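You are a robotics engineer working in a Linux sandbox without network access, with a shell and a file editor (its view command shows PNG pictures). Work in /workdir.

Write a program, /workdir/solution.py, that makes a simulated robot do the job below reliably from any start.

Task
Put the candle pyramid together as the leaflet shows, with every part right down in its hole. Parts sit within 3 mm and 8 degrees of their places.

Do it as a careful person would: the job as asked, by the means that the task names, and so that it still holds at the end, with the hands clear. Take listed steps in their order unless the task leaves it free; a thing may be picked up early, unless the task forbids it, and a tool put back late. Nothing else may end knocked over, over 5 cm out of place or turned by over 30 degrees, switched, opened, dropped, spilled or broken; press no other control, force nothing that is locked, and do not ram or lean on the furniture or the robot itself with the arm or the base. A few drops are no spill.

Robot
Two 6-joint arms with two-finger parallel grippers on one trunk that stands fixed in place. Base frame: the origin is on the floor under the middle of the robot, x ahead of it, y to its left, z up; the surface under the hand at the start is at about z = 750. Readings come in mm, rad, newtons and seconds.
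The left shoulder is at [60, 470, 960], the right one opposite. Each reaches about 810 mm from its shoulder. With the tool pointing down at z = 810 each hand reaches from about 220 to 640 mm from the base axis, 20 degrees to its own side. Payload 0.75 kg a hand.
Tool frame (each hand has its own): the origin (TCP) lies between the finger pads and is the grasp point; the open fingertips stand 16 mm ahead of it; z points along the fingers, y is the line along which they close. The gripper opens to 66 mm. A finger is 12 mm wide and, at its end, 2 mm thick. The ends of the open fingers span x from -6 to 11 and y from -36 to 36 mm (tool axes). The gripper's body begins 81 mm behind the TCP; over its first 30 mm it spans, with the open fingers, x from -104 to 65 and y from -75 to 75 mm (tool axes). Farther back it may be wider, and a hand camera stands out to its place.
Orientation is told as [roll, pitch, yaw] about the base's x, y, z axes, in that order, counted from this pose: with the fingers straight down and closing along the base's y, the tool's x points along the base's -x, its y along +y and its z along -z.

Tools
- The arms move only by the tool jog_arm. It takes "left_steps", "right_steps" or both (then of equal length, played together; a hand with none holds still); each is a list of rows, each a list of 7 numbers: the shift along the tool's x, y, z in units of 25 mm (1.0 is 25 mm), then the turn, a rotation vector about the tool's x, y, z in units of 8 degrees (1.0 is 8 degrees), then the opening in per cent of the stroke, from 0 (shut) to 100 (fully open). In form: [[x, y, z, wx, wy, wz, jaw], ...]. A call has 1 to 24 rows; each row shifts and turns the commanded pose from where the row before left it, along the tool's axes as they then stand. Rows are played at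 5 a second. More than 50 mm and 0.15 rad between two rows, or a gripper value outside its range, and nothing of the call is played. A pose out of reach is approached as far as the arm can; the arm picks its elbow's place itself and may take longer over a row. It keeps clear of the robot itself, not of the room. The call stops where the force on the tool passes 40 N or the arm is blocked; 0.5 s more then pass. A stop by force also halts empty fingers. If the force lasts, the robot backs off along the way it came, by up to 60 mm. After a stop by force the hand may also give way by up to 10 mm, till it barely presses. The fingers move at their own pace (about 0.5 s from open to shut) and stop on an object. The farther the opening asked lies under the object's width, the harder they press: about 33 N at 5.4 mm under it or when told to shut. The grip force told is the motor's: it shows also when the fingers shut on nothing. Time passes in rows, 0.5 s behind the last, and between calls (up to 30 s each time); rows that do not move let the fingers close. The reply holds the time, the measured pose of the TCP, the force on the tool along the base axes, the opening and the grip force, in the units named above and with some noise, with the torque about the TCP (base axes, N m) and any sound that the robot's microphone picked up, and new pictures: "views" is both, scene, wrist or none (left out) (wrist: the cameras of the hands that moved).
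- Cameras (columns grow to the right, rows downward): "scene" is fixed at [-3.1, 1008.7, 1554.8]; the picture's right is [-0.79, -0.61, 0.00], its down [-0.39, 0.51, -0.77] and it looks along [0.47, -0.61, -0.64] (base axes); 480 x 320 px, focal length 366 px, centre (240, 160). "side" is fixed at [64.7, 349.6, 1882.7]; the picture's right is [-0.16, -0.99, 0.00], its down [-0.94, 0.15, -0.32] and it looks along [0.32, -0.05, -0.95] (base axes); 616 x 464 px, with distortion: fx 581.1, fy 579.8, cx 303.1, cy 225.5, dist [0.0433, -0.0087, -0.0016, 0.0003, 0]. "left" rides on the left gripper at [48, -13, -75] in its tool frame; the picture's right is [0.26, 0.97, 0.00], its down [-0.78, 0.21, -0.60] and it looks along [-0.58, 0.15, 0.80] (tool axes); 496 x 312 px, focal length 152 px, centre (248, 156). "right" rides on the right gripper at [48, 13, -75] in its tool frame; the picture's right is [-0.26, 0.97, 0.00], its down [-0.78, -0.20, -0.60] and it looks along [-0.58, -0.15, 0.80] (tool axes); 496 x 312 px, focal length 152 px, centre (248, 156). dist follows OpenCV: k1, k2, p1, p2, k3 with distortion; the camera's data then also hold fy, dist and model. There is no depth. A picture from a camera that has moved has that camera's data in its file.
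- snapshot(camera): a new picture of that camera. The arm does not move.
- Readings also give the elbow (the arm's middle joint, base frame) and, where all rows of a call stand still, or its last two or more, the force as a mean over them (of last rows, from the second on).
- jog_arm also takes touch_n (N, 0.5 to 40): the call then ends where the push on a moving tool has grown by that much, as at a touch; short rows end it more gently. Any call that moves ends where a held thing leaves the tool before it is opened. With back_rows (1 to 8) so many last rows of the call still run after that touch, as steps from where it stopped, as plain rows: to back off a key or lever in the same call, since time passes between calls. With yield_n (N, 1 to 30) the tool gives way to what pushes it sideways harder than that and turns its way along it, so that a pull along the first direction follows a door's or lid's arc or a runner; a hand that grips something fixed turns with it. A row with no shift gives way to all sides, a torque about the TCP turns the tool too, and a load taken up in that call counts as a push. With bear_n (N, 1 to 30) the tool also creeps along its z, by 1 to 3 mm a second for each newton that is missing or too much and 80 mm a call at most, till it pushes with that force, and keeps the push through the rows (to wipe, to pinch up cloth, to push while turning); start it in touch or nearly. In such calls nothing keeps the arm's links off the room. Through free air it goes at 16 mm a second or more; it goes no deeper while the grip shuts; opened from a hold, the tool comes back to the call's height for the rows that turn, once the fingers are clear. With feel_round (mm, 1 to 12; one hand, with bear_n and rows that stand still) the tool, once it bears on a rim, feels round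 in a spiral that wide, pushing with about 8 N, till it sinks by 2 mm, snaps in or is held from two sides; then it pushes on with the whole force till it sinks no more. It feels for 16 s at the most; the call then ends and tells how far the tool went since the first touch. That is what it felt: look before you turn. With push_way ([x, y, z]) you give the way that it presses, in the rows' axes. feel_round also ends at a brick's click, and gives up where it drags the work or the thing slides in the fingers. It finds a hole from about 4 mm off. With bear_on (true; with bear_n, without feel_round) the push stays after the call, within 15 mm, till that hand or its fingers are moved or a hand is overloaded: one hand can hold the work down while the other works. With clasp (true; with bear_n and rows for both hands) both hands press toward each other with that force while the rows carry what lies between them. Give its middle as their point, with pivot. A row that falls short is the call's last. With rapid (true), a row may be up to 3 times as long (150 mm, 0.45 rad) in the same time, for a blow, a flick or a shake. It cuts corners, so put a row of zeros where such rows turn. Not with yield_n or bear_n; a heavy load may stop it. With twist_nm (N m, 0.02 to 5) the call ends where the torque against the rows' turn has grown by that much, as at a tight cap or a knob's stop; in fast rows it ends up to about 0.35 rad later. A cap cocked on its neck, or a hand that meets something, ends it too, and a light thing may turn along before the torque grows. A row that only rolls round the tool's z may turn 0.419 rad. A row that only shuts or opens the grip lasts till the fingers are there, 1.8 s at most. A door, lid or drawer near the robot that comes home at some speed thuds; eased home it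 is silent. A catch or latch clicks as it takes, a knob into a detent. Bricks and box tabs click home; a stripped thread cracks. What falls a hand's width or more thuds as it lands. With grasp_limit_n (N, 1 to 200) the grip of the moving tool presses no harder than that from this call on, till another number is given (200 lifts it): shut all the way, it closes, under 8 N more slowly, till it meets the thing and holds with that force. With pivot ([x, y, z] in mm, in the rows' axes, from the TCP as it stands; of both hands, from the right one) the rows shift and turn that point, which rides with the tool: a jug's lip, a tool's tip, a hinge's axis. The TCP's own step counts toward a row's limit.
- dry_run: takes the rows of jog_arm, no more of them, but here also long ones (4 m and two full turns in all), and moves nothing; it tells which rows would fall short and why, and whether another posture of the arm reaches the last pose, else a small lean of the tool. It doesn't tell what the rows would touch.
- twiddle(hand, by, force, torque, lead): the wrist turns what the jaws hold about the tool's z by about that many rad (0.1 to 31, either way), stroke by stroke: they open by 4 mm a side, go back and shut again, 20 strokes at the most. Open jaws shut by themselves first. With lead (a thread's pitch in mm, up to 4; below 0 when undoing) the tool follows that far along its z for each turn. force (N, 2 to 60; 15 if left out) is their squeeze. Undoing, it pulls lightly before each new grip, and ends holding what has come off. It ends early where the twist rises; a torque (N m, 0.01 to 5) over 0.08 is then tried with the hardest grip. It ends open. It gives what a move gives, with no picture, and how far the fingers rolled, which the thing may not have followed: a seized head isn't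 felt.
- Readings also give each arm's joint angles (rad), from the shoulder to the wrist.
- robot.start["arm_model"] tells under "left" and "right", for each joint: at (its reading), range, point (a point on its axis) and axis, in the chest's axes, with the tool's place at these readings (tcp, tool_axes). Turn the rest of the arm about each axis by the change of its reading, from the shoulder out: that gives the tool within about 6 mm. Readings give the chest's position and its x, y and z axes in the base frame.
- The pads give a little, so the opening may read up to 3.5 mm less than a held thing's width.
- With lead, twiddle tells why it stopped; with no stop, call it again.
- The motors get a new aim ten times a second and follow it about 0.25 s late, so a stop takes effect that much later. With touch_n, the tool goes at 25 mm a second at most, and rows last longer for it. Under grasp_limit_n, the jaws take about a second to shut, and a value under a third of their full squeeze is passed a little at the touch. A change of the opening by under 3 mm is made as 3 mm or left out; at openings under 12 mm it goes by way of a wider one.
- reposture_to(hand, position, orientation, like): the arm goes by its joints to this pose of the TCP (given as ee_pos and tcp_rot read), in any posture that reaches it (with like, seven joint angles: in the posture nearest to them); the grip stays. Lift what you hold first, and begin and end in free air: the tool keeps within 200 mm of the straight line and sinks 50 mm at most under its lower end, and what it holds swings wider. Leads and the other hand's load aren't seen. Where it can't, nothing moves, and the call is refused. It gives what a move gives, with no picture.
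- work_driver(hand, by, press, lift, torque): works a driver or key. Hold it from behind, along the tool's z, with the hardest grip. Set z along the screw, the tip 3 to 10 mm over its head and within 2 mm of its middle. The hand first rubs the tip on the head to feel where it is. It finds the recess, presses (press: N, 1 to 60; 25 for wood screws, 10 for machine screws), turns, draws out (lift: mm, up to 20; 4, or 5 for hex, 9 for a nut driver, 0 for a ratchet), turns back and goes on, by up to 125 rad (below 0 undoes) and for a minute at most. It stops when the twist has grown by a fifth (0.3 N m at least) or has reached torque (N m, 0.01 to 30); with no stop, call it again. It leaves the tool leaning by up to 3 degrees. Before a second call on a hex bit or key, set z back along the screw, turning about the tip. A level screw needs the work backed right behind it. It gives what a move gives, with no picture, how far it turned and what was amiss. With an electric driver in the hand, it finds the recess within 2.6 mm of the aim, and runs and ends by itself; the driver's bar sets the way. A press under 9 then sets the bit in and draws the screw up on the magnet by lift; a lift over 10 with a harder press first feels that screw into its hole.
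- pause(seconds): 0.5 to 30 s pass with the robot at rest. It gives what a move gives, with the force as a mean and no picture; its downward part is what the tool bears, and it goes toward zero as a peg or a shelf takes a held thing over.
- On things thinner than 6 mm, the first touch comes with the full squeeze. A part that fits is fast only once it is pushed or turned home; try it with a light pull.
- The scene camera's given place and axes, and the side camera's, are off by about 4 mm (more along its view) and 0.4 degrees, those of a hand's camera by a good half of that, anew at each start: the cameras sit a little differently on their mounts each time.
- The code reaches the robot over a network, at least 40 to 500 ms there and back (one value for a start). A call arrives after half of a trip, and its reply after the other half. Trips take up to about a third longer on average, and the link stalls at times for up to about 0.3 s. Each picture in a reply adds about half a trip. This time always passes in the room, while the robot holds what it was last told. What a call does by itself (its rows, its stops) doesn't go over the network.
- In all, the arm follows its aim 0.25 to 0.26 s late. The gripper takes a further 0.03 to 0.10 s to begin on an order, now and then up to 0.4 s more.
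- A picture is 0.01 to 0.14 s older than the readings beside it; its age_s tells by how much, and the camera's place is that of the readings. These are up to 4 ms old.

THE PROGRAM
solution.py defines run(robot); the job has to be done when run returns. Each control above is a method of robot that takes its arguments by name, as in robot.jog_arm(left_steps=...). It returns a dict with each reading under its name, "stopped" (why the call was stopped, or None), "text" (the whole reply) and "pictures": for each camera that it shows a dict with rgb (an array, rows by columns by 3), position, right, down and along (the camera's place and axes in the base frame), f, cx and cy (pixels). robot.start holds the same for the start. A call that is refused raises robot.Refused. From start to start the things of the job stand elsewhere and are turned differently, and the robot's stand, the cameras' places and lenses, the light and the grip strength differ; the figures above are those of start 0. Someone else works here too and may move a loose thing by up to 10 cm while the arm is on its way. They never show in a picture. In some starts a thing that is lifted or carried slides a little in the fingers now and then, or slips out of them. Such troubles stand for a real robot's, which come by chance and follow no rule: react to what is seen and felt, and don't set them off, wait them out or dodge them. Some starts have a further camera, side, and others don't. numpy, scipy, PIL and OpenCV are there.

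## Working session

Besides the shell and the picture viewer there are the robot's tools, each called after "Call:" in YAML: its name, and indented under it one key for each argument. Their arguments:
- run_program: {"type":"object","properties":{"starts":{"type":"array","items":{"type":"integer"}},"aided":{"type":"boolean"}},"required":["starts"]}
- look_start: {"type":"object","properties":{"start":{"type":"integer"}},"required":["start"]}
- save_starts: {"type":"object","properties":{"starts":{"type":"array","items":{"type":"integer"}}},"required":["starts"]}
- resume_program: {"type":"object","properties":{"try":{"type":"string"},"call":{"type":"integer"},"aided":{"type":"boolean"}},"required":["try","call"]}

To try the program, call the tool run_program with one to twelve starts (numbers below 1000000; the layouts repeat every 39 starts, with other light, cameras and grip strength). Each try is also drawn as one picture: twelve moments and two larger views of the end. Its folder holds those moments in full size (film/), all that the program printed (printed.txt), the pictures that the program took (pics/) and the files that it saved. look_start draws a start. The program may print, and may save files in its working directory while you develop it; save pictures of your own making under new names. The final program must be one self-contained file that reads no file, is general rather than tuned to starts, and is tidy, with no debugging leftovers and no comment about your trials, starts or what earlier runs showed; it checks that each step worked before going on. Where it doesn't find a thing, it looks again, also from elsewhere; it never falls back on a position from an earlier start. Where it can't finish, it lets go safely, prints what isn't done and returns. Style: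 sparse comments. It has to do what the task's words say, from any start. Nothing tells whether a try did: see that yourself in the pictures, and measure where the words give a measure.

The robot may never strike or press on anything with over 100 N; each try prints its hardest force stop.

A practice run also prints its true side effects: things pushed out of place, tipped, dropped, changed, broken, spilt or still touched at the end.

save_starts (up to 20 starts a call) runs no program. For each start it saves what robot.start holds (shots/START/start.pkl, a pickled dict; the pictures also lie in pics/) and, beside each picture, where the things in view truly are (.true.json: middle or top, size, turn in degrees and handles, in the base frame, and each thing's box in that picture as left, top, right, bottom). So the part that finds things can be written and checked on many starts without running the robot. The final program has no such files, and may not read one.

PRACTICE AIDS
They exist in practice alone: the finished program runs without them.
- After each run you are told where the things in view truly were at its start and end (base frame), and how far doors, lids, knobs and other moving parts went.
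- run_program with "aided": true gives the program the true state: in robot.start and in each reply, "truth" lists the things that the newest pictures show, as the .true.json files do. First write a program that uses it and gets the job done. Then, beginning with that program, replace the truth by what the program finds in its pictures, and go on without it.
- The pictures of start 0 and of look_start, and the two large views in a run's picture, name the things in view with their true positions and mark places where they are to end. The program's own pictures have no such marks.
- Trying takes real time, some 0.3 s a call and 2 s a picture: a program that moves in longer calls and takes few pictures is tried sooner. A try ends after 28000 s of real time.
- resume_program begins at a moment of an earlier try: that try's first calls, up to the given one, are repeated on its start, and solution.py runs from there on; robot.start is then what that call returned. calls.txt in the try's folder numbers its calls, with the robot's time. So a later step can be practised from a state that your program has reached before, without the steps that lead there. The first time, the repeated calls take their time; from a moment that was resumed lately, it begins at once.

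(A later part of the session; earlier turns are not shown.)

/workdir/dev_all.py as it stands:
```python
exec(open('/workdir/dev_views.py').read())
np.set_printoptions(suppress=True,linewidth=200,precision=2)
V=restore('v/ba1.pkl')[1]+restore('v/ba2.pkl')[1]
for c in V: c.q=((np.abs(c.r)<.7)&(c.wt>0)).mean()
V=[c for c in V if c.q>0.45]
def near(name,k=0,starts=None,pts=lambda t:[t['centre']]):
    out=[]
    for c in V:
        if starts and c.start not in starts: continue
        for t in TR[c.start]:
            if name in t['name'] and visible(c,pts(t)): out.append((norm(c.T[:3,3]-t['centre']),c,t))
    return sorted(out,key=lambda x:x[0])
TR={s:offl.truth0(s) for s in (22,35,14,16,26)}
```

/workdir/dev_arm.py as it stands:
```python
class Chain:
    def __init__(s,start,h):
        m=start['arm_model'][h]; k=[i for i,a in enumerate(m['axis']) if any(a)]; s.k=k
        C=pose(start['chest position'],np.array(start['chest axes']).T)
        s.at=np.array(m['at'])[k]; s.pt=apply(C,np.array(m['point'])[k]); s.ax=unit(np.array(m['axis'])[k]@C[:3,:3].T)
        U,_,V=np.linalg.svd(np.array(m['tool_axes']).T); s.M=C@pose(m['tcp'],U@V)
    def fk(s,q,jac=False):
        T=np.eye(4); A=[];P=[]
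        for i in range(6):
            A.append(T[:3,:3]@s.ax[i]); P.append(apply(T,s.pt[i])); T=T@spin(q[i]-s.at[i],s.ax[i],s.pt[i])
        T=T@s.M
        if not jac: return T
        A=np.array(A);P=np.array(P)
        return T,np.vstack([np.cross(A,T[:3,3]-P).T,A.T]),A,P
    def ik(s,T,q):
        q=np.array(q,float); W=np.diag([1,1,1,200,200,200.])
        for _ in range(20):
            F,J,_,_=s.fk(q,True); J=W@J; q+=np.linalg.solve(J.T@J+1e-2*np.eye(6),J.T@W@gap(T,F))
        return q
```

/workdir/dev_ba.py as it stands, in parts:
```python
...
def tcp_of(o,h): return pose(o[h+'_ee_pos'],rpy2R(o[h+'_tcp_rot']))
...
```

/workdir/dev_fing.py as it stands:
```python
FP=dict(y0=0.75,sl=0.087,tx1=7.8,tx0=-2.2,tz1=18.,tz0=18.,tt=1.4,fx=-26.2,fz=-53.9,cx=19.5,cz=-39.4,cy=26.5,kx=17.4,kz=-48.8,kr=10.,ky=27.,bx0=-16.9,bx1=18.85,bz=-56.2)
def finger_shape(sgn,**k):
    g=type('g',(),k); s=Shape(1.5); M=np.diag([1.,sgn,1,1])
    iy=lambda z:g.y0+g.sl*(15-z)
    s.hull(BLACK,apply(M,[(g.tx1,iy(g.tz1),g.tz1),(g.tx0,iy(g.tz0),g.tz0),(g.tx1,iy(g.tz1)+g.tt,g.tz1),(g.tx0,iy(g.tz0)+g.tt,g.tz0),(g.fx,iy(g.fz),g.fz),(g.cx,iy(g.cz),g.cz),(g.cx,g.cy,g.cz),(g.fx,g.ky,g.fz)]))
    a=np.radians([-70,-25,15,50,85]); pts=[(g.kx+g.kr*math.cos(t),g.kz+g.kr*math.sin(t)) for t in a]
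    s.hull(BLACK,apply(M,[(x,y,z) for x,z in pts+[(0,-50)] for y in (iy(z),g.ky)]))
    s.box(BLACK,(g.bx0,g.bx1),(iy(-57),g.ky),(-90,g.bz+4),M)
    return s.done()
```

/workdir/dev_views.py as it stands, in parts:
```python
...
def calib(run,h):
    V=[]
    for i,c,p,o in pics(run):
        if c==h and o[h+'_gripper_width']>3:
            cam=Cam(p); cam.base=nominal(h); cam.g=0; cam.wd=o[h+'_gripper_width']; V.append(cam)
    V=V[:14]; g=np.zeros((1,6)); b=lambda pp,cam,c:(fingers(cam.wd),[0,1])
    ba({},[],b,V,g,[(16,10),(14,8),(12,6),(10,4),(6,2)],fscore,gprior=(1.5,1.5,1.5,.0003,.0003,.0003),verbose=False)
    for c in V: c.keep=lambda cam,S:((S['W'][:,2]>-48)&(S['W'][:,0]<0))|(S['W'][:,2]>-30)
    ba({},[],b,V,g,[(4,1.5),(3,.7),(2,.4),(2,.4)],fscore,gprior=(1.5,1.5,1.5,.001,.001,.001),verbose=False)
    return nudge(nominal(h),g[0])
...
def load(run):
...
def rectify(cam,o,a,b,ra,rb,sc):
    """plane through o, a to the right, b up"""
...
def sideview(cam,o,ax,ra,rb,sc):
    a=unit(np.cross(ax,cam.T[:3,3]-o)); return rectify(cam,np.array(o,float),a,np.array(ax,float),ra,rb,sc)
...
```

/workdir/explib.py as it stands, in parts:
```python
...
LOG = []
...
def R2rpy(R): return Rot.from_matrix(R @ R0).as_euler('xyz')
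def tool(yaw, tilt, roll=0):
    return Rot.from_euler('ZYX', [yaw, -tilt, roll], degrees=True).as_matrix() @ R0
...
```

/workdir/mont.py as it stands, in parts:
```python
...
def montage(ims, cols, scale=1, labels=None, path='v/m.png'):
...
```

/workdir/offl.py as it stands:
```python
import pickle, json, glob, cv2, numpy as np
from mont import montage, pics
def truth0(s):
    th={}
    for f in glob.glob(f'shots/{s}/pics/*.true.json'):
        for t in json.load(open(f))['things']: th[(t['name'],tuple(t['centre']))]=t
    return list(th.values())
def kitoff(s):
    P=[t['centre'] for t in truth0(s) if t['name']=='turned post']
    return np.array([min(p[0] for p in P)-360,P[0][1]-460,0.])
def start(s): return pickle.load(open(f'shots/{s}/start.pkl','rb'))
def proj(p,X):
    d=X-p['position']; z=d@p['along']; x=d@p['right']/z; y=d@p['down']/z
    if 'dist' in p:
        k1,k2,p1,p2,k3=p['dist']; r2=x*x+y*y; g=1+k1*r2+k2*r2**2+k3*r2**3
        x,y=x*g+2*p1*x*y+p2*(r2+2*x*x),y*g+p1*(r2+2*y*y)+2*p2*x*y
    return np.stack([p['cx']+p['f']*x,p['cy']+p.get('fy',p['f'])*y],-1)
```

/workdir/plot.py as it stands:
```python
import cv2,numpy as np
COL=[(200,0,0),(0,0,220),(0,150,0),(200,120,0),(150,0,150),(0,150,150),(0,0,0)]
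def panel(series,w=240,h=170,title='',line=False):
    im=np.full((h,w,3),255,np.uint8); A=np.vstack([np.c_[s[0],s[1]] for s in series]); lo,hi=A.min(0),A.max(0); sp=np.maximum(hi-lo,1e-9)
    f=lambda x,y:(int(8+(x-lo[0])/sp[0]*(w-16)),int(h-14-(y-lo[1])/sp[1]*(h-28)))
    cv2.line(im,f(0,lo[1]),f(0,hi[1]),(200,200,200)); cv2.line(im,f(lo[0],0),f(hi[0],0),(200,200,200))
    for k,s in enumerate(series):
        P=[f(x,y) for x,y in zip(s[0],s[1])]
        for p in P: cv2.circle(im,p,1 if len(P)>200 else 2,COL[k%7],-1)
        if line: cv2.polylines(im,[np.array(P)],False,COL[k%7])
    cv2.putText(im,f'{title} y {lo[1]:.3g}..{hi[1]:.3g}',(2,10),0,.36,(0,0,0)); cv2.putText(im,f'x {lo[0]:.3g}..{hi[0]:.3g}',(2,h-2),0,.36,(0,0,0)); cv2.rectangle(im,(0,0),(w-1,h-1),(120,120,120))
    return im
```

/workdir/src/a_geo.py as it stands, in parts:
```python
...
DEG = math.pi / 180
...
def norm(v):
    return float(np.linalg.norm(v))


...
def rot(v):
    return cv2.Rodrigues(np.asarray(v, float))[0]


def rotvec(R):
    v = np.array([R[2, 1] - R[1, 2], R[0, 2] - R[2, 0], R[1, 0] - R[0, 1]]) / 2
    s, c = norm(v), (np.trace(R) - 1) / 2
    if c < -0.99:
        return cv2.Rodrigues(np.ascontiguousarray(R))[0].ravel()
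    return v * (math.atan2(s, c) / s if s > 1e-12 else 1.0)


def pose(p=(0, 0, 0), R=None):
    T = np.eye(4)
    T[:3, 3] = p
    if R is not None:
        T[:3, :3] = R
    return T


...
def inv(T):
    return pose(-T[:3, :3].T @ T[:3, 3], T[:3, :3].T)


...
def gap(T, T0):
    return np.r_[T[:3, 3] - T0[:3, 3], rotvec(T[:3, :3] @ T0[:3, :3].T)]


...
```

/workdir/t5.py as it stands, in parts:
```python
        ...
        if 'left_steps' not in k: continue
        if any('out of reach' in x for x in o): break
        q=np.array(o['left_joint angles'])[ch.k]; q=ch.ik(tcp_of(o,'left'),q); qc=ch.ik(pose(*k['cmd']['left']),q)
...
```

View /workdir/v/m.png

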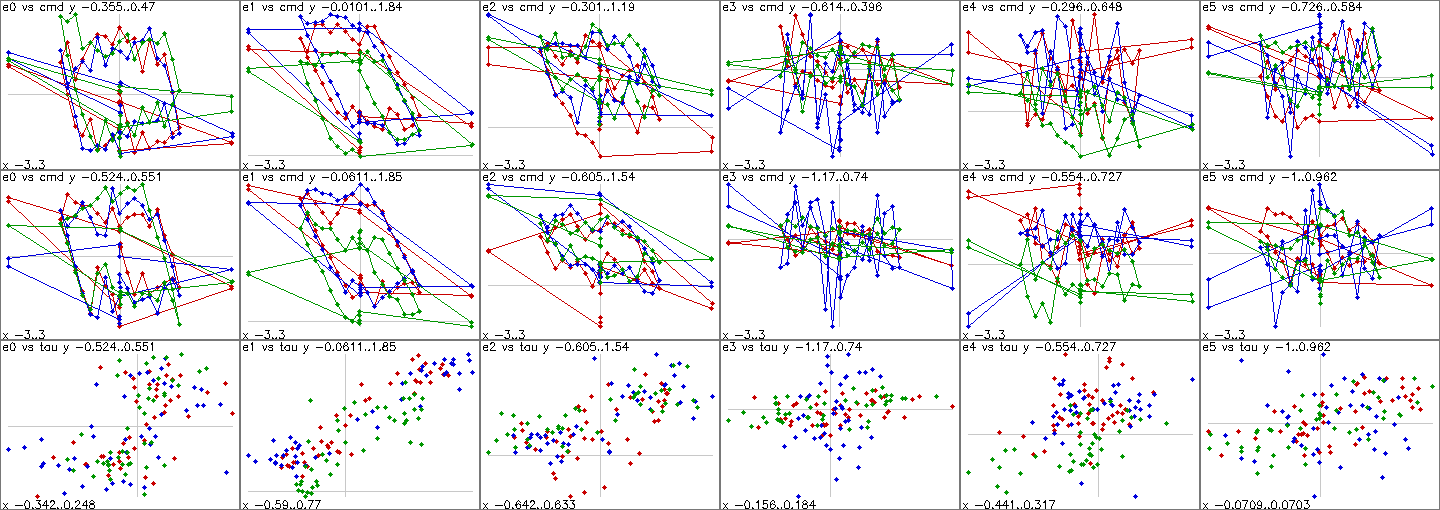

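```bash
cd /workdir; python3 - <<'E'
exec(open('dev_views.py').read()); exec(open('dev_arm.py').read())
np.set_printoptions(suppress=True,linewidth=200,precision=2)
L=pickle.load(open(f'runs/007_start35/log.pkl','rb')); ch=Chain(L[0][2],'left')
print({k:(v,type(v)) for k,v in L[5][2].items() if k in('left_ee_pos','left_tcp_rot','left_joint angles','time')})
for n,k,o in L[1:45]:
    q=np.array(o['left_joint angles'])[ch.k]; Tc=pose(*k['cmd']['left']); qc=ch.ik(Tc,q)
    if n=='reposture_to': q0=qc
    print(o['time'],f'{(qc-q0)[0]*57.3:.1f}',(q-q0)*57.3,gap(tcp_of(o,'left'),Tc)*[1,1,1,57.3,57.3,57.3])
print(L[0][2]['arm_model']['left'])
E
```

```text
{'time': (11.3, <class 'float'>), 'left_ee_pos': ([475.9, 328.9, 990.8], <class 'list'>), 'left_tcp_rot': ([-0.009, -0.148, -0.345], <class 'list'>), 'left_joint angles': ([0.321, 0.188, 0.0, 1.567, 0.014, 1.239, -0.028], <class 'list'>)}
1.5 0.0 [ 0.1   0.49 -0.16  0.09  0.41  0.33] [-1.3  -1.   -3.5   0.09  0.91  0.14]
3.1 -0.0 [0.1  0.55 0.12 0.21 0.13 0.21] [-1.4  -1.   -5.1   0.02  0.88  0.07]
8.8 -0.0 [0.1  0.55 0.24 0.21 0.13 0.1 ] [-1.7  -0.8  -6.1   0.08  1.04  0.13]
10.1 0.2 [ 0.1   0.55  0.75  0.21 -0.05  0.1 ] [-0.96  1.04 -5.69  0.15  0.69  0.15]
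11.3 0.4 [0.1  0.55 0.81 0.49 0.13 0.21] [-0.    2.17 -3.61  0.09  0.32  0.09]
12.6 0.6 [0.5  1.18 0.81 0.67 0.76 0.5 ] [-0.81  1.08 -5.55  0.23  0.85  0.08]
13.8 0.8 [0.5  1.18 0.81 0.89 0.93 0.5 ] [ 0.2   1.97 -3.01  0.11  0.5   0.13]
15.1 1.0 [0.79 1.46 1.16 0.89 0.93 0.84] [ 0.63  2.25 -4.    0.34  0.45  0.09]
16.4 1.2 [1.02 1.69 1.44 1.01 1.44 1.13] [-1.01  2.7  -5.31  0.55  0.89  0.04]
17.6 1.4 [1.3  1.87 1.44 1.07 1.73 1.3 ] [-0.53  2.24 -4.24  0.51  0.8   0.09]
18.9 1.6 [1.42 2.09 1.44 1.3  1.84 1.53] [ 0.67  2.46 -2.8   0.4   0.38  0.04]
20.2 1.4 [1.42 2.09 1.56 1.41 1.56 1.53] [-1.03  0.44 -6.24  0.37  0.92  0.13]
21.4 1.2 [1.42 2.09 1.56 1.07 1.44 1.53] [-2.51 -0.1  -8.81  0.56  1.43  0.13]
22.7 1.0 [1.3  2.09 1.56 1.07 1.21 1.42] [ -3.87  -1.75 -11.5    0.49   1.73   0.06]
24.0 0.8 [1.13 2.09 1.56 0.89 0.81 1.24] [ -3.6   -1.03 -13.71   0.53   1.99   0.12]
25.2 0.6 [0.9  2.09 1.56 0.67 0.76 1.02] [ -4.61  -1.32 -15.95   0.69   2.45   0.18]
26.5 0.4 [0.73 1.98 1.44 0.61 0.41 0.84] [ -4.7   -1.73 -17.31   0.6    2.57   0.11]
27.8 0.2 [0.5  1.87 1.04 0.49 0.36 0.5 ] [ -4.46  -1.66 -17.29   0.58   2.54   0.12]
29.0 -0.0 [ 0.22  1.69  0.75 -0.14  0.36  0.33] [ -4.    -0.1  -17.3    0.93   2.56   0.  ]
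30.3 -0.2 [ 0.22  1.46  0.53 -0.31  0.24  0.21] [ -4.31  -1.26 -18.03   0.9    2.71   0.06]
31.6 -0.4 [-0.07  1.29  0.35 -0.48 -0.05 -0.07] [ -3.6   -0.84 -16.98   0.82   2.58   0.02]
32.8 -0.6 [-0.3   0.89  0.35 -0.6  -0.45 -0.19] [ -3.96  -1.53 -16.55   0.66   2.41   0.08]
34.1 -0.8 [-0.42  0.55  0.24 -0.6  -0.79 -0.3 ] [ -4.69  -2.24 -16.55   0.5    2.42   0.13]
35.4 -1.0 [-0.59  0.49 -0.05 -1.11 -0.79 -0.47] [ -4.2   -1.47 -17.47   0.79   2.51   0.14]
36.6 -1.2 [-0.82  0.38 -0.28 -1.11 -1.08 -0.7 ] [ -3.78  -2.31 -17.81   0.64   2.58   0.13]
37.9 -1.4 [-0.99  0.38 -0.79 -1.4  -0.96 -0.88] [ -3.54  -2.37 -17.87   0.81   2.71   0.13]
39.2 -1.6 [-1.27  0.09 -0.85 -1.4  -1.19 -1.28] [ -3.46  -1.84 -17.85   0.58   2.74   0.05]
40.5 -1.4 [-1.27  0.09 -0.96 -1.4  -1.19 -1.28] [ -1.74  -0.37 -14.57   0.59   2.12   0.13]
41.7 -1.2 [-1.27  0.09 -0.96 -1.28 -0.79 -1.28] [ -1.18   1.99 -11.61   0.79   1.85   0.1 ]
43.0 -1.0 [-1.27  0.09 -0.68 -1.11 -0.96 -1.16] [ -0.     2.63 -10.27   0.58   1.31   0.13]
44.2 -0.8 [-1.22  0.09 -0.45 -0.82 -0.85 -1.16] [ 0.61  3.36 -8.35  0.42  1.05  0.03]
45.5 -0.6 [-0.59  0.09 -0.16 -0.71 -0.79 -0.59] [-0.26  0.87 -7.25  0.32  0.83  0.01]
46.8 -0.4 [-0.59  0.09 -0.16 -0.48 -0.28 -0.59] [-0.4   2.36 -4.98  0.4   0.78  0.06]
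48.1 -0.2 [-0.47  0.09 -0.16 -0.31  0.01 -0.47] [ 0.09  2.74 -2.63  0.35  0.54  0.1 ]
49.3 -0.0 [-0.47  0.38  0.24  0.09  0.01 -0.36] [-0.    3.7  -4.7   0.14  0.71  0.16]
50.8 3.0 [2.79 3.36 2.65 2.67 3.33 2.5 ] [ 1.28  2.59 -0.97  0.46  0.25 -0.32]
52.1 3.0 [2.79 3.36 2.7  2.67 3.33 2.5 ] [ 1.08  2.59 -1.17  0.46  0.25 -0.32]
53.5 -0.0 [0.22 1.46 1.16 0.09 0.13 0.21] [ -5.3   -0.3  -18.2    0.74   2.69   0.03]
54.8 -0.0 [0.22 1.46 1.16 0.09 0.13 0.21] [ -5.    -0.3  -17.8    0.74   2.69   0.03]
56.3 -3.0 [-2.59 -1.23 -2.45 -3.   -2.34 -2.37] [ -2.53  -2.79 -18.72   0.68   2.92   0.19]
57.5 -3.0 [-2.59 -1.23 -2.45 -3.   -2.34 -2.37] [ -2.33  -2.69 -18.22   0.63   2.81   0.19]
59.0 -0.0 [-0.42  0.55 -0.68 -0.14  0.76 -0.36] [ 1.6   3.3  -1.5   0.46  0.6   0.04]
60.2 -0.0 [-0.42  0.66 -0.68 -0.14  0.76 -0.36] [ 1.5   3.2  -1.7   0.46  0.6   0.04]
65.9 -0.0 [-0.3   0.66 -0.56 -0.14  0.76 -0.3 ] [ 1.3   2.9  -2.4   0.48  0.65  0.04]
{'at': [0.86551, 0.06737, 0.0, 1.41459, 0.0, 1.68058, 0.86219], 'range': [[-3.05433, 3.05433], [-1.81514, 1.22173], [0.0, 0.0], [0.03491, 3.10669], [-3.05433, 3.05433], [-1.8326, 2.19911], [-3.05433, 3.05433]], 'point': [[60.0, 470.0, -48.0], [60.0, 470.0, 0.0], [60.0, 470.0, 0.0], [111.6, 409.4, 295.3], [240.7, 257.7, 313.1], [305.3, 181.9, 322.0], [303.9, 183.5, 217.2]], 'axis': [[0.0, 0.0, -1.0], [0.7615, 0.6482, 0.0], [0.0, 0.0, 0.0], [0.7615, 0.6482, 0.0], [-0.6456, 0.7585, -0.0888], [0.7615, 0.6482, -0.0001], [0.0135, -0.0158, 0.9998]], 'slides': [False, False, False, False, False, False, False], 'tcp': [302.7, 185.0, 122.3], 'tool_axes': [[-0.9999, 0.0025, 0.0128], [0.0027, 0.9999, 0.0158], [-0.0127, 0.0158, -0.9998]]}
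```

```bash
cd /workdir; cat > t7.py <<'E'
exec(open('dev_views.py').read()); exec(open('dev_arm.py').read())
import glob
np.set_printoptions(suppress=True,linewidth=200,precision=2)
def fk(q,S,a=59.55,b=300,f=300,L=200):
    R1=rot(-Z*q[0]); R2=R1@rot(Y*q[1]); E=S+R2@np.array([a,0,b]); R3=R2@rot(Y*q[2]); W=E+R3@Z*f
    R=R3@rot(-Z*q[3])@rot(Y*q[4])@rot(-Z*q[5]); return pose(W+R[:,2]*L,R)
for run in ['003_start22','005_start35','005_start16','005_start14','007_start35']:
  L=pickle.load(open(f'runs/{run}/log.pkl','rb'))
  for h,sg in (('left',1),('right',-1)):
    D=[];A=[];Bv=[]
    for n,k,o in L:
        if h+'_ee_pos' not in o: continue
        q=np.delete(o[h+'_joint angles'],2); T=fk(q,np.array([60,470*sg,960.])); Tr=tcp_of(o,h); g=gap(Tr,T)
        D.append(np.r_[T[:3,:3].T@g[:3],T[:3,:3].T@g[3:]*57.3]); A.append(np.c_[T[:3,:3],np.eye(3)]); Bv.append(g[:3])
    D=np.array(D); A=np.vstack(A); Bv=np.concatenate(Bv); x=np.linalg.lstsq(A,Bv,rcond=1e-2)[0]
    print(run,h,D.mean(0),D.std(0),x,np.std(A@x-Bv).round(2),np.mean([o['chest position'] for n,k,o in L if 'chest position' in o],0))
for s in range(0,39,6):
    st=offl.start(s); m=st['arm_model']['left']; P=np.array(m['point']); print(s,st['chest position'],P[1],norm(P[3]-P[1]),norm(P[5]-P[3]),norm(m['tcp']-P[5]))
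E
python3 t7.py
```

```text
003_start22 left [-0.06  0.03 -0.27  0.01 -0.04 -0.05] [0.27 0.2  0.3  0.05 0.06 0.05] [-0.09  0.06 -0.2  -0.05 -0.03  0.08] 0.26 [ -0.1   0.  960. ]
003_start22 right [  4.28 780.96  11.88   1.83  -0.04  -0.6 ] [0.31 0.35 0.45 0.06 0.03 0.03] [  2.14 390.48   5.94   0.   390.53   0.21] 0.27 [ -0.1   0.  960. ]
005_start35 left [-0.12  0.09 -0.25 -0.01 -0.04 -0.04] [0.25 0.22 0.26 0.04 0.07 0.06] [-0.16  0.11 -0.35 -0.02 -0.02 -0.12] 0.24 [  0.    0.  959.9]
005_start35 right [ 60.93 282.01 -35.71  -2.66  -0.05   1.2 ] [251.49 205.14  83.17  16.99   0.07  51.77] [  67.71 -156.3   -66.34   76.48  514.34  -49.24] 104.14 [  0.    0.  959.9]
005_start16 left [-0.12 -0.01 -0.41  0.   -0.06 -0.06] [0.23 0.23 0.42 0.05 0.05 0.05] [-0.1  -0.02 -0.3  -0.01  0.02  0.12] 0.31 [  0.   -0.1 960. ]
005_start16 right [ 44.08 348.22 -37.38  -6.86  -0.07  -9.  ] [205.31 160.53  88.03  14.33   0.09  36.74] [  73.44 -187.41  -93.47   92.55  559.8   -77.45] 113.48 [  0.   -0.1 960. ]
005_start14 left [-0.17 -0.02 -0.25  0.01 -0.06 -0.04] [0.23 0.25 0.26 0.05 0.05 0.07] [-0.14  0.08 -0.26  0.03 -0.13 -0.01] 0.24 [  0.1   0.  960.1]
005_start14 right [ 68.14 319.75 -17.13  -3.71  -0.04  -4.16] [195.43 201.93  61.11  10.17   0.05  39.37] [  94.79 -151.93  -39.65   99.82  513.23  -22.18] 104.14 [  0.1   0.  960.1]
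007_start35 left [-0.08  0.03 -0.26 -0.   -0.05 -0.04] [0.32 0.27 0.32 0.06 0.06 0.06] [ 0.02 -0.13 -0.28  0.16  0.11  0.01] 0.3 [  0.    0.  959.9]
007_start35 right [  2.59 751.    12.81   1.98  -0.02  -0.37] [0.33 0.27 0.75 0.08 0.04 0.03] [  1.29 375.5    6.41   0.01 375.56   0.09] 0.27 [  0.    0.  959.9]
0 [0.2, -0.1, 960.0] [ 60. 470.   0.] 305.90099705623714 299.9596972928196 199.73407320735237
6 [-0.0, -0.1, 960.0] [ 60. 470.   0.] 305.8684848100569 300.0037499765628 199.75720262358504
12 [-0.1, 0.2, 960.0] [ 60. 470.   0.] 305.85476945766266 299.9997999999333 199.74255931072875
18 [-0.1, -0.0, 960.0] [ 60. 470.   0.] 305.8728330532151 299.9958166374991 199.7502941174305
24 [0.0, 0.1, 960.0] [ 60. 470.   0.] 305.8189170080883 299.99103319932743 199.73847901693856
30 [-0.0, -0.0, 959.9] [ 60. 470.   0.] 305.8823466628958 300.00974984156767 199.7466895845836
36 [-0.0, 0.1, 960.1] [ 60. 470.   0.] 305.81997972663595 300.0841715252572 199.74230898835629
```

```bash
cd /workdir; cat > dev_k.py <<'E'
class Arm:
    def __init__(self, robot, side):
        self.robot, self.side = robot, side
        m = robot.start['arm_model'][side]
        points, axes, at = (np.delete(m[k], 2, 0) for k in ('point', 'axis', 'at'))
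        self.signs = np.where([1, 0, 0, 1, 0, 1], np.sign(axes[0, 2]), 1.0)
        self.shoulder = points[1] + np.round(robot.start['chest position'])
        up = points[2] - points[1]
        self.upper, self.fore, self.palm = norm(up), norm(points[4] - points[2]), norm(m['tcp'] - points[4])
        self.crook = math.atan2(up[:2] @ [math.cos(at[0] * self.signs[0]), math.sin(at[0] * self.signs[0])], up[2]) - at[1]
        self.low, self.high = np.delete(m['range'], 2, 0).T
        self.jaw = 100
        self.read(robot.start); self.aim = self.q.copy()
    def frames(self, q):
        R0 = rot(Z * q[0]); R2 = R0 @ rot(Y * (q[1] + q[2])); R3 = R2 @ rot(Z * q[3]); R = R3 @ rot(Y * q[4]) @ rot(Z * q[5])
        elbow = self.shoulder + R0 @ [math.sin(q[1] + self.crook), 0, math.cos(q[1] + self.crook)] * self.upper
        wrist = elbow + R2[:, 2] * self.fore
        return pose(wrist + R[:, 2] * self.palm, R), np.array([self.shoulder, self.shoulder, elbow, wrist, wrist, wrist]), np.array([Z, R0[:, 1], R0[:, 1], R2[:, 2], R3[:, 1], R[:, 2]])
    def fk(self, q): return self.frames(q)[0]
    def jacobian(self, q):
        T, P, A = self.frames(q)
        return np.vstack([np.cross(A, T[:3, 3] - P).T, A.T])
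    def ik(self, T):
        w = T[:3, 3] - T[:3, 2] * self.palm - self.shoulder
        d = norm(w); a, b = self.upper, self.fore
        if d > a + b - 1: return None
        down = math.atan2(math.hypot(w[0], w[1]), w[2])
        q0 = math.atan2(w[1], w[0]); q1 = down - math.acos((a * a + d * d - b * b) / (2 * a * d)) - self.crook
        q12 = down + math.acos((b * b + d * d - a * a) / (2 * b * d))
        R = (rot(Z * q0) @ rot(Y * q12)).T @ T[:3, :3]
        return np.array([q0, q1, q12 - q1, math.atan2(R[1, 2], R[0, 2]), math.acos(np.clip(R[2, 2], -1, 1)), math.atan2(R[2, 1], -R[2, 0])])
    def read(self, o):
        s = self.side; q = np.delete(o[s + '_joint angles'], 2) * self.signs
        r = o[s + '_tcp_rot']; T = pose(o[s + '_ee_pos'], rot(Z * r[2]) @ rot(Y * r[1]) @ rot(X * r[0]) @ np.diag([-1., 1, -1]))
        W = np.array([8, 8, 8, 1500, 1500, 1500.]); J = self.jacobian(q) * W[:, None]
        self.q = q + np.linalg.solve(J.T @ J + np.eye(6) * 2500 ** 2, J.T @ (W * gap(T, self.fk(q))))
        self.width = o[s + '_gripper_width']; self.o = o
    def rows(self, qs, jaw=None):
        if jaw is not None: self.jaw = jaw
        out = []; T = self.fk(self.aim)
        for q in qs:
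            N = self.fk(q); D = inv(T) @ N; T = N
            out.append([*map(float, D[:3, 3] / 25), *map(float, rotvec(D[:3, :3]) / (8 * DEG)), float(self.jaw)])
        self.aim = np.array(qs[-1]); return out
    def call(self, name, **k):
        o = getattr(self.robot, name)(**k)
        if 'left_ee_pos' in o: self.read(o)
        LOG.append((name, dict(k, side=self.side, aim=self.aim.copy(), q=self.q.copy()), o))
        if o.get('stopped') or any('out of reach' in x for x in o): print('STOP', o.get('stopped'), [x for x in o if 'out of reach' in x])
        return o
    def play(self, qs, jaw=None, **k):
        rows = self.rows(qs, jaw)
        while rows:
            o = self.call('jog_arm', **{self.side + '_steps': rows[:24]}, **(k if len(rows) <= 24 else {})); rows = rows[24:]
        return o
    def reposture(self, q):
        T = self.fk(q); self.aim = np.array(q)
        return self.call('reposture_to', hand=self.side, position=[float(x) for x in T[:3, 3]], orientation=[float(x) for x in R2rpy(T[:3, :3])], like=[float(x) for x in np.insert(q * self.signs, 2, 0)])
E
cat > x2.py <<'E'
def run(robot):
    a=Arm(robot,'left'); rng=np.random.default_rng(1); LOG.append(('start',{},robot.start))
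    try:
        for p,yaw,tilt in [((500,260,960),-25,20)]:
            q=a.ik(pose(p,tool(yaw,tilt))); a.reposture(q); sag=np.radians([0,.9,.45,0,.15,0])
            for n in (1,2):
              for k in range(50):
                A=rng.uniform(-1,1,6)*np.radians([1.6,2.6,1.8,1.4,1.4,1.4])/n**.5
                c=a.q-sag; q0=a.q.copy(); a.play([c]+[c+A]*n+[c]); LOG[-1][1].update(A=A,q0=q0,n=n)
            for k in range(30):
                t=q+rng.uniform(-1,1,6)*np.radians(1.5); c=t-sag; A=np.radians([1.2,2.4,1.6,1,1,1])*(1 if k<15 else 2)
                a.play([c+A*(-1)**i*(1-i/12) for i in range(13)]); LOG[-1][1].update(t=t,n=3+(k>=15))
    finally:
        pickle.dump(LOG, open('log.pkl','wb'))
E
cat src/a_geo.py explib.py dev_k.py x2.py > solution.py; python3 - <<'E'
exec(open('solution.py').read()); import offl
class R: start=offl.start(3)
for s in ('left','right'):
    a=Arm(R,s); print(a.crook,a.q,a.ik(a.fk(a.q))-a.q,a.fk(a.q)[:3,3]-R.start[s+'_ee_pos'],a.q-np.delete(R.start[s+'_joint angles'],2)*a.signs)
E
```

```text
0.19592166443688816 [-1.04037963e+00  1.44995565e-01  1.22314867e+00 -1.45677068e-03
  1.79410095e+00 -1.03689881e+00] [ 0.00000000e+00 -2.22044605e-16 -8.88178420e-16 -1.23599048e-17
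  1.11022302e-15  0.00000000e+00] [ 0.08807724 -0.0202879   0.02880471] [-3.79625000e-04 -4.43469659e-06  1.48670707e-04  5.43229324e-04
  1.00953446e-04  1.01190257e-04]
0.1958417917070417 [9.13307170e-01 3.28237054e-01 1.23585963e+00 5.69643859e-06
 1.59849124e+00 9.06057131e-01] [ 0.00000000e+00  3.33066907e-16 -2.22044605e-16  2.21329709e-18
  0.00000000e+00  0.00000000e+00] [ 0.01922121 -0.10355359  0.11944924] [ 3.07170322e-04  2.37053858e-04 -1.40365486e-04  5.69643859e-06
 -5.08759539e-04  5.71306216e-05]
```

Call:
run_program:
  starts: [35]

```text
start 35: the program crashed; ended at 140 s after 102 calls; force stops 0; side effects: none; picture: runs/008_start35/film.png
truly, at the start (base frame, mm): snow disc middle [355.0, 105.0, 787.0], turned -90.0 degrees; wooden fir middle [333.0, 330.0, 794.0], turned 24.0 degrees; wooden snowman middle [504.0, 57.0, 793.0], turned 175.0 degrees; turned post middle [360.0, 410.0, 838.0], turned -90.0 degrees; pyramid candle middle [360.0, -5.0, 797.0], turned -90.0 degrees; turned post middle [440.0, 410.0, 838.0], turned -90.0 degrees; pyramid candle middle [440.0, -5.0, 797.0], turned -90.0 degrees; turned post middle [520.0, 410.0, 838.0], turned -90.0 degrees; pyramid candle middle [520.0, -5.0, 797.0], turned -90.0 degrees; turned post middle [600.0, 410.0, 838.0], turned -90.0 degrees; pyramid candle middle [600.0, -5.0, 797.0], turned -90.0 degrees; cross frame middle [611.0, 515.0, 767.0], turned -16.0 degrees; hub shaft middle [589.0, 63.0, 848.0], turned -90.0 degrees; wooden vane middle [340.0, 544.0, 777.0], turned 90.0 degrees; wooden vane middle [430.0, 544.0, 777.0], turned 90.0 degrees; wooden vane middle [340.0, -125.0, 777.0], turned -90.0 degrees
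truly, at the end (base frame, mm): snow disc middle [355.0, 105.0, 787.0], turned -90.0 degrees; wooden fir middle [333.0, 330.0, 794.0], turned 24.0 degrees; wooden snowman middle [504.0, 57.0, 793.0], turned 175.0 degrees; turned post middle [360.0, 410.0, 838.0], turned -90.0 degrees; pyramid candle middle [360.0, -5.0, 797.0], turned -90.0 degrees; turned post middle [440.0, 410.0, 838.0], turned -90.0 degrees; pyramid candle middle [440.0, -5.0, 797.0], turned -90.0 degrees; turned post middle [520.0, 410.0, 838.0], turned -90.0 degrees; pyramid candle middle [520.0, -5.0, 797.0], turned -90.0 degrees; turned post middle [600.0, 410.0, 838.0], turned -90.0 degrees; pyramid candle middle [600.0, -5.0, 797.0], turned -90.0 degrees; cross frame middle [611.0, 515.0, 767.0], turned -16.0 degrees; hub shaft middle [589.0, 63.0, 848.0], turned -90.0 degrees; wooden vane middle [340.0, 544.0, 777.0], turned 90.0 degrees; wooden vane middle [430.0, 544.0, 777.0], turned 90.0 degrees; wooden vane middle [340.0, -125.0, 777.0], turned -90.0 degrees
Traceback (most recent call last):
  File "solution.py", line 372, in run
    a.play([c+A*(-1)**i*(1-i/12) for i in range(13)]); LOG[-1][1].update(t=t,n=3+(k>=15))
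    ~~~~~~^^^^^^^^^^^^^^^^^^^^^^^^^^^^^^^^^^^^^^^^^^^
  File "solution.py", line 356, in play
    o = self.call('jog_arm', **{self.side + '_steps': rows[:24]}, **(k if len(rows) <= 24 else {})); rows = rows[24:]
  File "solution.py", line 348, in call
    o = getattr(self.robot, name)(**k)
Refused: row 1 steps farther than a row can; nothing moved
```

```bash
cd /workdir; cat > t8.py <<'E'
exec(open('dev_views.py').read())
np.set_printoptions(suppress=True,linewidth=200,precision=2)
from plot import panel
import glob
L=pickle.load(open(sorted(glob.glob('runs/*_start35'))[-1]+'/log.pkl','rb'))
ims=[]
for n in (1,2):
    K=[k for _,k,o in L if k.get('n')==n]; A=np.degrees([k['A'] for k in K]); D=np.degrees([k['q']-k['q0'] for k in K])
    ims+=[panel([(A[:,j],D[:,j])],title=f'n{n} j{j}') for j in range(6)]
for n in (3,4):
    E=np.degrees([k['q']-k['t'] for _,k,o in L if k.get('n')==n]); print(E.mean(0),E.std(0))
montage(ims,6)
E
python3 t8.py
```

```text
nan nan
nan nan/workdir/t8.py:11: RuntimeWarning: Mean of empty slice.
  E=np.degrees([k['q']-k['t'] for _,k,o in L if k.get('n')==n]); print(E.mean(0),E.std(0))
numpy/_core/_methods.py:144: RuntimeWarning: invalid value encountered in scalar divide
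  ret = ret.dtype.type(ret / rcount)
numpy/_core/_methods.py:222: RuntimeWarning: Degrees of freedom <= 0 for slice
  ret = _var(a, axis=axis, dtype=dtype, out=out, ddof=ddof,
numpy/_core/_methods.py:180: RuntimeWarning: invalid value encountered in divide
  arrmean = um.true_divide(arrmean, div, out=arrmean,
numpy/_core/_methods.py:214: RuntimeWarning: invalid value encountered in scalar divide
  ret = ret.dtype.type(ret / rcount)
```

View /workdir/v/m.png

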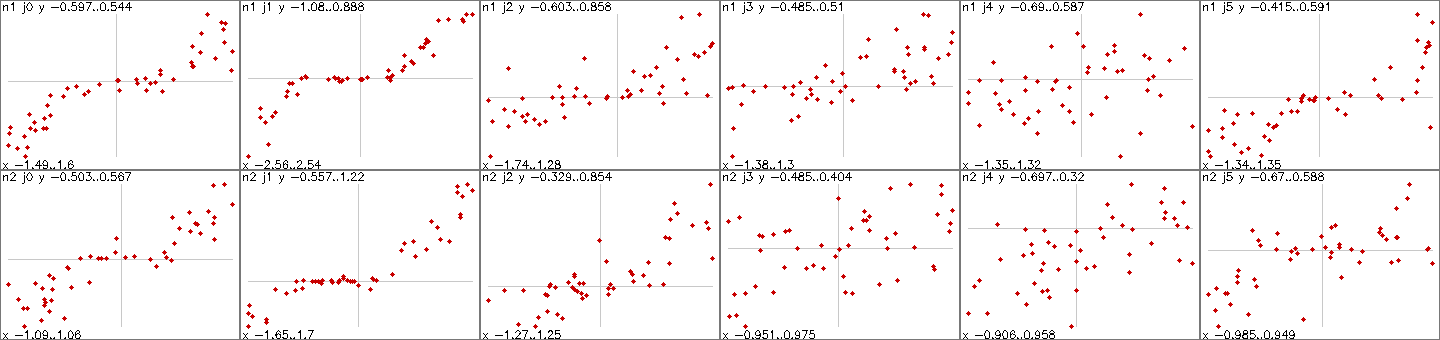

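```bash
cd /workdir; cat > t9.py <<'E'
exec(open('dev_all.py').read()); exec(open('dev_k.py').read())
from collections import defaultdict
G=defaultdict(list)
for c in V:
    if c.q>0.55 and c.i>3: G[c.run,c.hand].append(c)
def grav(a,q):
    T,P,A=a.frames(q); ms=[(0.8,P[1]*.3+P[2]*.7,1),(0.75,(P[2]+P[3])/2,2),(0.15,P[3],3),(0.85,P[3]+T[:3,2]*75+T[:3,0]*0,5)]
    return np.array([sum(m*9.81e-3*np.cross(p-P[j],-Z)@A[j] for m,p,k in ms if k>=j) for j in range(6)])
for (run,h),C in G.items():
    if len(C)<10: continue
    L=pickle.load(open(run+'/log.pkl','rb'))
    class R: start=L[0][2]
    a=Arm(R,h); qs=[]; dirs=[]; d=np.zeros(6); qp=a.q
    for n,k,o in L:
        if h+'_ee_pos' in o: a.read(o)
        dq=a.q-qp; d=np.where(np.abs(dq)>0.01,np.sign(dq),d); qp=a.q; qs.append(a.q); dirs.append(d)
    F=[];Yv=[];W=[]
    for c in C:
        q=qs[c.i]; J=a.jacobian(q); T=a.fk(q); g=grav(a,q); Rm=T[:3,:3]
        sk=lambda p:np.cross(np.eye(3),p).T
        base=np.block([[np.eye(3),sk(T[:3,3]-a.shoulder)],[np.zeros((3,3)),np.eye(3)]]); tl=np.block([[Rm,0*Rm],[0*Rm,Rm]])
        F.append(np.c_[J*DEG*1.5,J*g*DEG*np.array([0,.4,.4,1,1,0]),J*dirs[c.i]*DEG*.3,J*np.tanh(g*5)*DEG*.3,J*(q-np.mean(qs,0))*DEG*.5,base*[2,2,2,.005,.005,.005],tl*[1,1,1,.003,.003,.003]])
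        Yv.append(gap(c.T@inv(c.mount),T))
    F=np.array(F);Yv=np.array(Yv); w=1/np.array([.5,.5,.5,.002,.002,.002])
    for nm,cols in (('off',np.r_[0:6,30:42]),('+grav',np.r_[0:12,30:42]),('+dir',np.r_[0:18,30:42]),('all',np.r_[0:42])):
        E=[]
        for i in range(len(C)):
            m=np.arange(len(C))!=i; A=(F[m][:,:,cols]*w[:,None]).reshape(-1,len(cols)); y=(Yv[m]*w).ravel()
            x=np.linalg.solve(A.T@A+np.eye(len(cols)),A.T@y); E.append(Yv[i]-F[i][:,cols]@x)
        print(run[5:],h,len(C),nm,1.48*np.median(np.abs(E),0)*[1,1,1,57.3,57.3,57.3])
    print('   off',x[:6]*1.5,'grav',x[6:12]*[0,.4,.4,1,1,0],'dir',x[12:18]*.3,'\n   bl',x[18:24]*.3,'sc',x[24:30]*.5,'base',x[30:36]*[2,2,2,.29,.29,.29],'tool',x[36:]*[1,1,1,.17,.17,.17])
E
python3 t9.py | cut -c1-260
```

```text
003_start22 left 20 off [0.55 0.37 0.51 0.2  0.18 0.13]
003_start22 left 20 +grav [0.62 0.42 0.47 0.21 0.16 0.12]
003_start22 left 20 +dir [0.53 0.36 0.51 0.15 0.16 0.13]
003_start22 left 20 all [0.49 0.36 0.49 0.14 0.18 0.12]
   off [-0.34 -0.02  0.68  1.22  1.8  -1.08] grav [ 0.   -0.09  0.04 -0.13  0.47  0.  ] dir [-0.01  0.01  0.01  0.05  0.01  0.01] 
   bl [ 0.   -0.    0.03 -0.05 -0.25 -0.  ] sc [-0.05  0.5  -0.18 -0.18 -0.2  -0.01] base [ 9.03 -1.11 -1.54  0.08  0.07 -0.01] tool [ 0.03 -0.31 -1.26 -0.28 -0.12 -0.01]
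005_start35 left 25 off [1.73 1.19 0.48 0.21 0.31 0.13]
005_start35 left 25 +grav [1.66 1.19 0.6  0.19 0.32 0.12]
005_start35 left 25 +dir [1.73 1.3  0.51 0.18 0.33 0.1 ]
005_start35 left 25 all [1.56 1.52 0.55 0.19 0.33 0.12]
   off [-0.24 -0.35  1.57 -0.17  1.71  0.26] grav [ 0.    0.01 -0.35 -0.14  0.41  0.  ] dir [-0.02  0.08  0.03 -0.   -0.01 -0.01] 
   bl [ 0.   -0.01  0.06 -0.01  0.01  0.  ] sc [0.03 0.08 0.19 0.03 0.43 0.  ] base [ 7.29  1.77 -4.03 -0.11  0.17 -0.01] tool [ 0.98 -0.38 -3.4  -0.29 -0.19  0.  ]
005_start35 right 12 off [1.37 1.58 1.18 0.19 0.6  0.09]
005_start35 right 12 +grav [1.54 1.54 1.17 0.29 0.36 0.09]
005_start35 right 12 +dir [1.97 2.1  1.42 0.24 0.26 0.2 ]
005_start35 right 12 all [1.53 2.47 1.3  0.28 0.28 0.27]
   off [ 0.3  -0.31  0.98 -0.72 -2.13  0.95] grav [0.   0.   0.06 0.42 0.92 0.  ] dir [ 0.03  0.06  0.07  0.04 -0.02  0.04] 
   bl [ 0.   -0.01  0.04  0.22  0.28  0.  ] sc [ 0.85  0.19 -0.17 -0.17  0.87  0.01] base [-1.67  3.13 -1.65  1.08 -0.49  0.01] tool [-0.08  0.34  2.45  0.18 -0.22  0.01]
005_start14 left 21 off [0.81 1.13 0.68 0.11 0.28 0.1 ]
005_start14 left 21 +grav [0.87 1.24 0.81 0.12 0.25 0.1 ]
005_start14 left 21 +dir [0.84 1.21 0.86 0.12 0.29 0.09]
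005_start14 left 21 all [1.04 0.96 0.93 0.17 0.25 0.13]
   off [ 1.72 -0.58  1.09 -5.4  -0.28 -4.42] grav [ 0.   -0.01 -0.15  0.02  0.24  0.  ] dir [-0.03  0.1   0.07 -0.01 -0.    0.04] 
   bl [ 0.   -0.02  0.04  0.03  0.16 -0.  ] sc [ 0.24  0.18 -0.07  0.1   0.61 -0.1 ] base [ 2.09  3.52 -2.28 -0.55  0.26  0.06] tool [ 0.24 -0.45 -1.49 -0.28 -0.37 -0.06]
005_start14 right 12 off [0.43 0.94 1.19 0.14 0.19 0.08]
005_start14 right 12 +grav [0.64 0.88 1.27 0.2  0.14 0.08]
005_start14 right 12 +dir [0.69 0.95 1.5  0.2  0.12 0.08]
005_start14 right 12 all [0.91 0.81 1.48 0.19 0.15 0.1 ]
   off [-0.65  0.02  0.58  1.28  2.35 -1.56] grav [ 0.   -0.04 -0.06  0.27  0.34  0.  ] dir [ 0.01  0.01  0.05  0.04  0.03 -0.01] 
   bl [ 0.    0.    0.02  0.14  0.06 -0.  ] sc [ 0.04  0.03 -0.28 -0.11  0.24  0.04] base [ 7.25  1.72  0.14  0.25  0.33 -0.02] tool [ 0.27 -0.63 -0.62  0.08 -0.27 -0.02]
005_start16 left 26 off [0.92 0.64 0.88 0.14 0.3  0.1 ]
005_start16 left 26 +grav [1.06 0.62 0.74 0.12 0.28 0.1 ]
005_start16 left 26 +dir [0.84 0.64 0.67 0.13 0.29 0.13]
005_start16 left 26 all [1.   0.62 0.72 0.11 0.26 0.13]
   off [ 0.16  0.05  0.37 -0.31  0.38 -2.05] grav [ 0.   -0.02 -0.15  0.17  1.1   0.  ] dir [ 0.    0.03  0.03 -0.02  0.01  0.05] 
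   bl [ 0.    0.    0.01 -0.1  -0.07 -0.  ] sc [ 0.06  0.41  0.17  0.03  0.56 -0.04] base [ 0.03 -0.11 -5.1  -0.26 -0.02  0.01] tool [ 0.72 -0.59 -2.26 -0.14 -0.45 -0.03]
005_start16 right 11 off [0.42 0.52 0.54 0.18 0.15 0.09]
005_start16 right 11 +grav [0.62 0.56 0.84 0.14 0.14 0.1 ]
005_start16 right 11 +dir [0.61 0.59 0.88 0.12 0.15 0.11]
005_start16 right 11 all [0.64 0.85 0.93 0.12 0.17 0.14]
   off [ 0.14  0.82 -0.11 -0.3   0.28 -1.01] grav [ 0.   -0.07 -0.04 -0.09 -0.03  0.  ] dir [ 0.    0.   -0.    0.02 -0.01  0.01] 
   bl [ 0.    0.03 -0.    0.01  0.    0.  ] sc [-0.08 -0.07 -0.26  0.01  0.07  0.01] base [ 0.11  0.63 -0.69  0.02  0.    0.01] tool [ 0.16 -0.07 -0.76  0.04 -0.1  -0.01]
005_start26 left 25 off [1.46 0.97 1.07 0.16 0.47 0.16]
005_start26 left 25 +grav [1.46 1.01 1.05 0.15 0.33 0.12]
005_start26 left 25 +dir [1.41 0.98 1.22 0.17 0.28 0.16]
005_start26 left 25 all [1.25 0.89 1.43 0.16 0.28 0.15]
   off [ 0.21 -1.25  1.26 -0.42  1.3  -2.23] grav [ 0.   -0.02 -0.17 -0.34  0.28  0.  ] dir [-0.    0.    0.01  0.02 -0.    0.01] 
   bl [ 0.   -0.05  0.05  0.11  0.15  0.  ] sc [ 0.38  1.05  0.26  0.12  0.75 -0.02] base [ 7.46 -0.91 -4.05 -0.16  0.63  0.01] tool [ 0.72 -0.55 -2.23 -0.15 -0.35 -0.03]
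005_start26 right 12 off [1.95 1.1  1.49 0.19 0.41 0.15]
005_start26 right 12 +grav [2.1  1.25 1.66 0.22 0.39 0.15]
005_start26 right 12 +dir [2.08 1.66 1.69 0.24 0.37 0.12]
005_start26 right 12 all [1.69 1.75 1.78 0.25 0.31 0.2 ]
   off [-0.67  0.7   1.2   1.92  1.08  1.53] grav [ 0.   -0.   -0.3   0.02  0.91  0.  ] dir [ 0.01  0.    0.01 -0.01  0.    0.01] 
   bl [ 0.    0.03  0.05  0.04  0.24 -0.  ] sc [0.52 0.16 0.04 0.09 0.39 0.1 ] base [ 2.55 -1.45 -2.63  0.67 -0.96 -0.02] tool [ 0.32  0.82  1.08  0.23 -0.26  0.02]
```

```bash
cd /workdir; python3 - <<'E'
exec(open('dev_all.py').read())
ims=[]
def ring(r): return lambda t:[np.array(t['centre'])+r*np.array([a,b,0]) for a,b in((1,0),(0,1),(-1,0),(0,-1),(0,0))]
el=lambda x:np.degrees(np.arcsin((x[1].T[2,3]-x[2]['centre'][2])/x[0]))
def fr(t): a=t['yaw']*DEG; return np.array([math.cos(a),math.sin(a),0]),np.array([-math.sin(a),math.cos(a),0])
L=[x for x in near('frame',pts=ring(55)) if el(x)>55][:1]
for d,c,t in L: print(d,t); ims.append(rectify(c,np.r_[t['centre'][:2],772.],*fr(t),(-65,65),(-65,65),3.5))
L=[x for x in near('disc',pts=ring(45)) if el(x)>55 and x[2]['tilt']<2][:1]
for d,c,t in L: print(d,t); ims.append(rectify(c,np.r_[t['centre'][:2],787.],*fr(t),(-60,60),(-60,60),3.8))
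L=sorted([x for x in near('disc',pts=ring(40)) if x[2]['tilt']<2 and x[0]<260],key=el)[:1]
for d,c,t in L: print(d,el((d,c,t))); ims.append(sideview(c,np.r_[t['centre'][:2],763.],Z,(-55,55),(-10,70),4.2))
L=[x for x in near('vane',pts=lambda t:[t['centre']+fr(t)[0]*s for s in(-55,0,55)]) if x[2]['centre'][2]==777]
for d,c,t in [x for x in L if el(x)>55][:1]: print(d,t); ims.append(rectify(c,np.r_[t['centre'][:2],781.],*fr(t),(-60,60),(-30,30),3.9))
for d,c,t in sorted([x for x in L if x[0]<300],key=lambda x:-abs((x[1].T[:3,3]-x[2]['centre'])@fr(x[2])[1])/x[0])[:2]: print(d,el((d,c,t))); ims.append(rectify(c,np.r_[t['centre'][:2],762.],fr(t)[0],Z,(-60,60),(-15,45),3.9))
montage(ims,3)
E
```

```text
163.79408597450072 {'name': 'cross frame', 'centre': [553.0, 608.0, 767.0], 'size': [118.0, 118.0, 11.0], 'yaw': 81.0, 'tilt': 0, 'foot_top_z': [762.0, 773.0], 'box': [336, 153, 367, 167]}
281.192959143376 {'name': 'snow disc', 'centre': [355.0, 105.0, 787.0], 'size': [102.0, 102.0, 49.0], 'yaw': -90.0, 'tilt': 0, 'foot_top_z': [763.0, 812.0], 'box': [177, 65, 224, 114]}
246.69381932576792 23.09111633640529
138.59329754231564 {'name': 'wooden vane', 'centre': [340.0, 594.0, 777.0], 'size': [112.0, 40.0, 33.0], 'yaw': 90.0, 'tilt': 4, 'foot_top_z': [757.0, 797.0], 'box': [372, 102, 416, 119]}
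271.47182753026993 52.3209827529799
293.51294800916804 64.75295462466462
```

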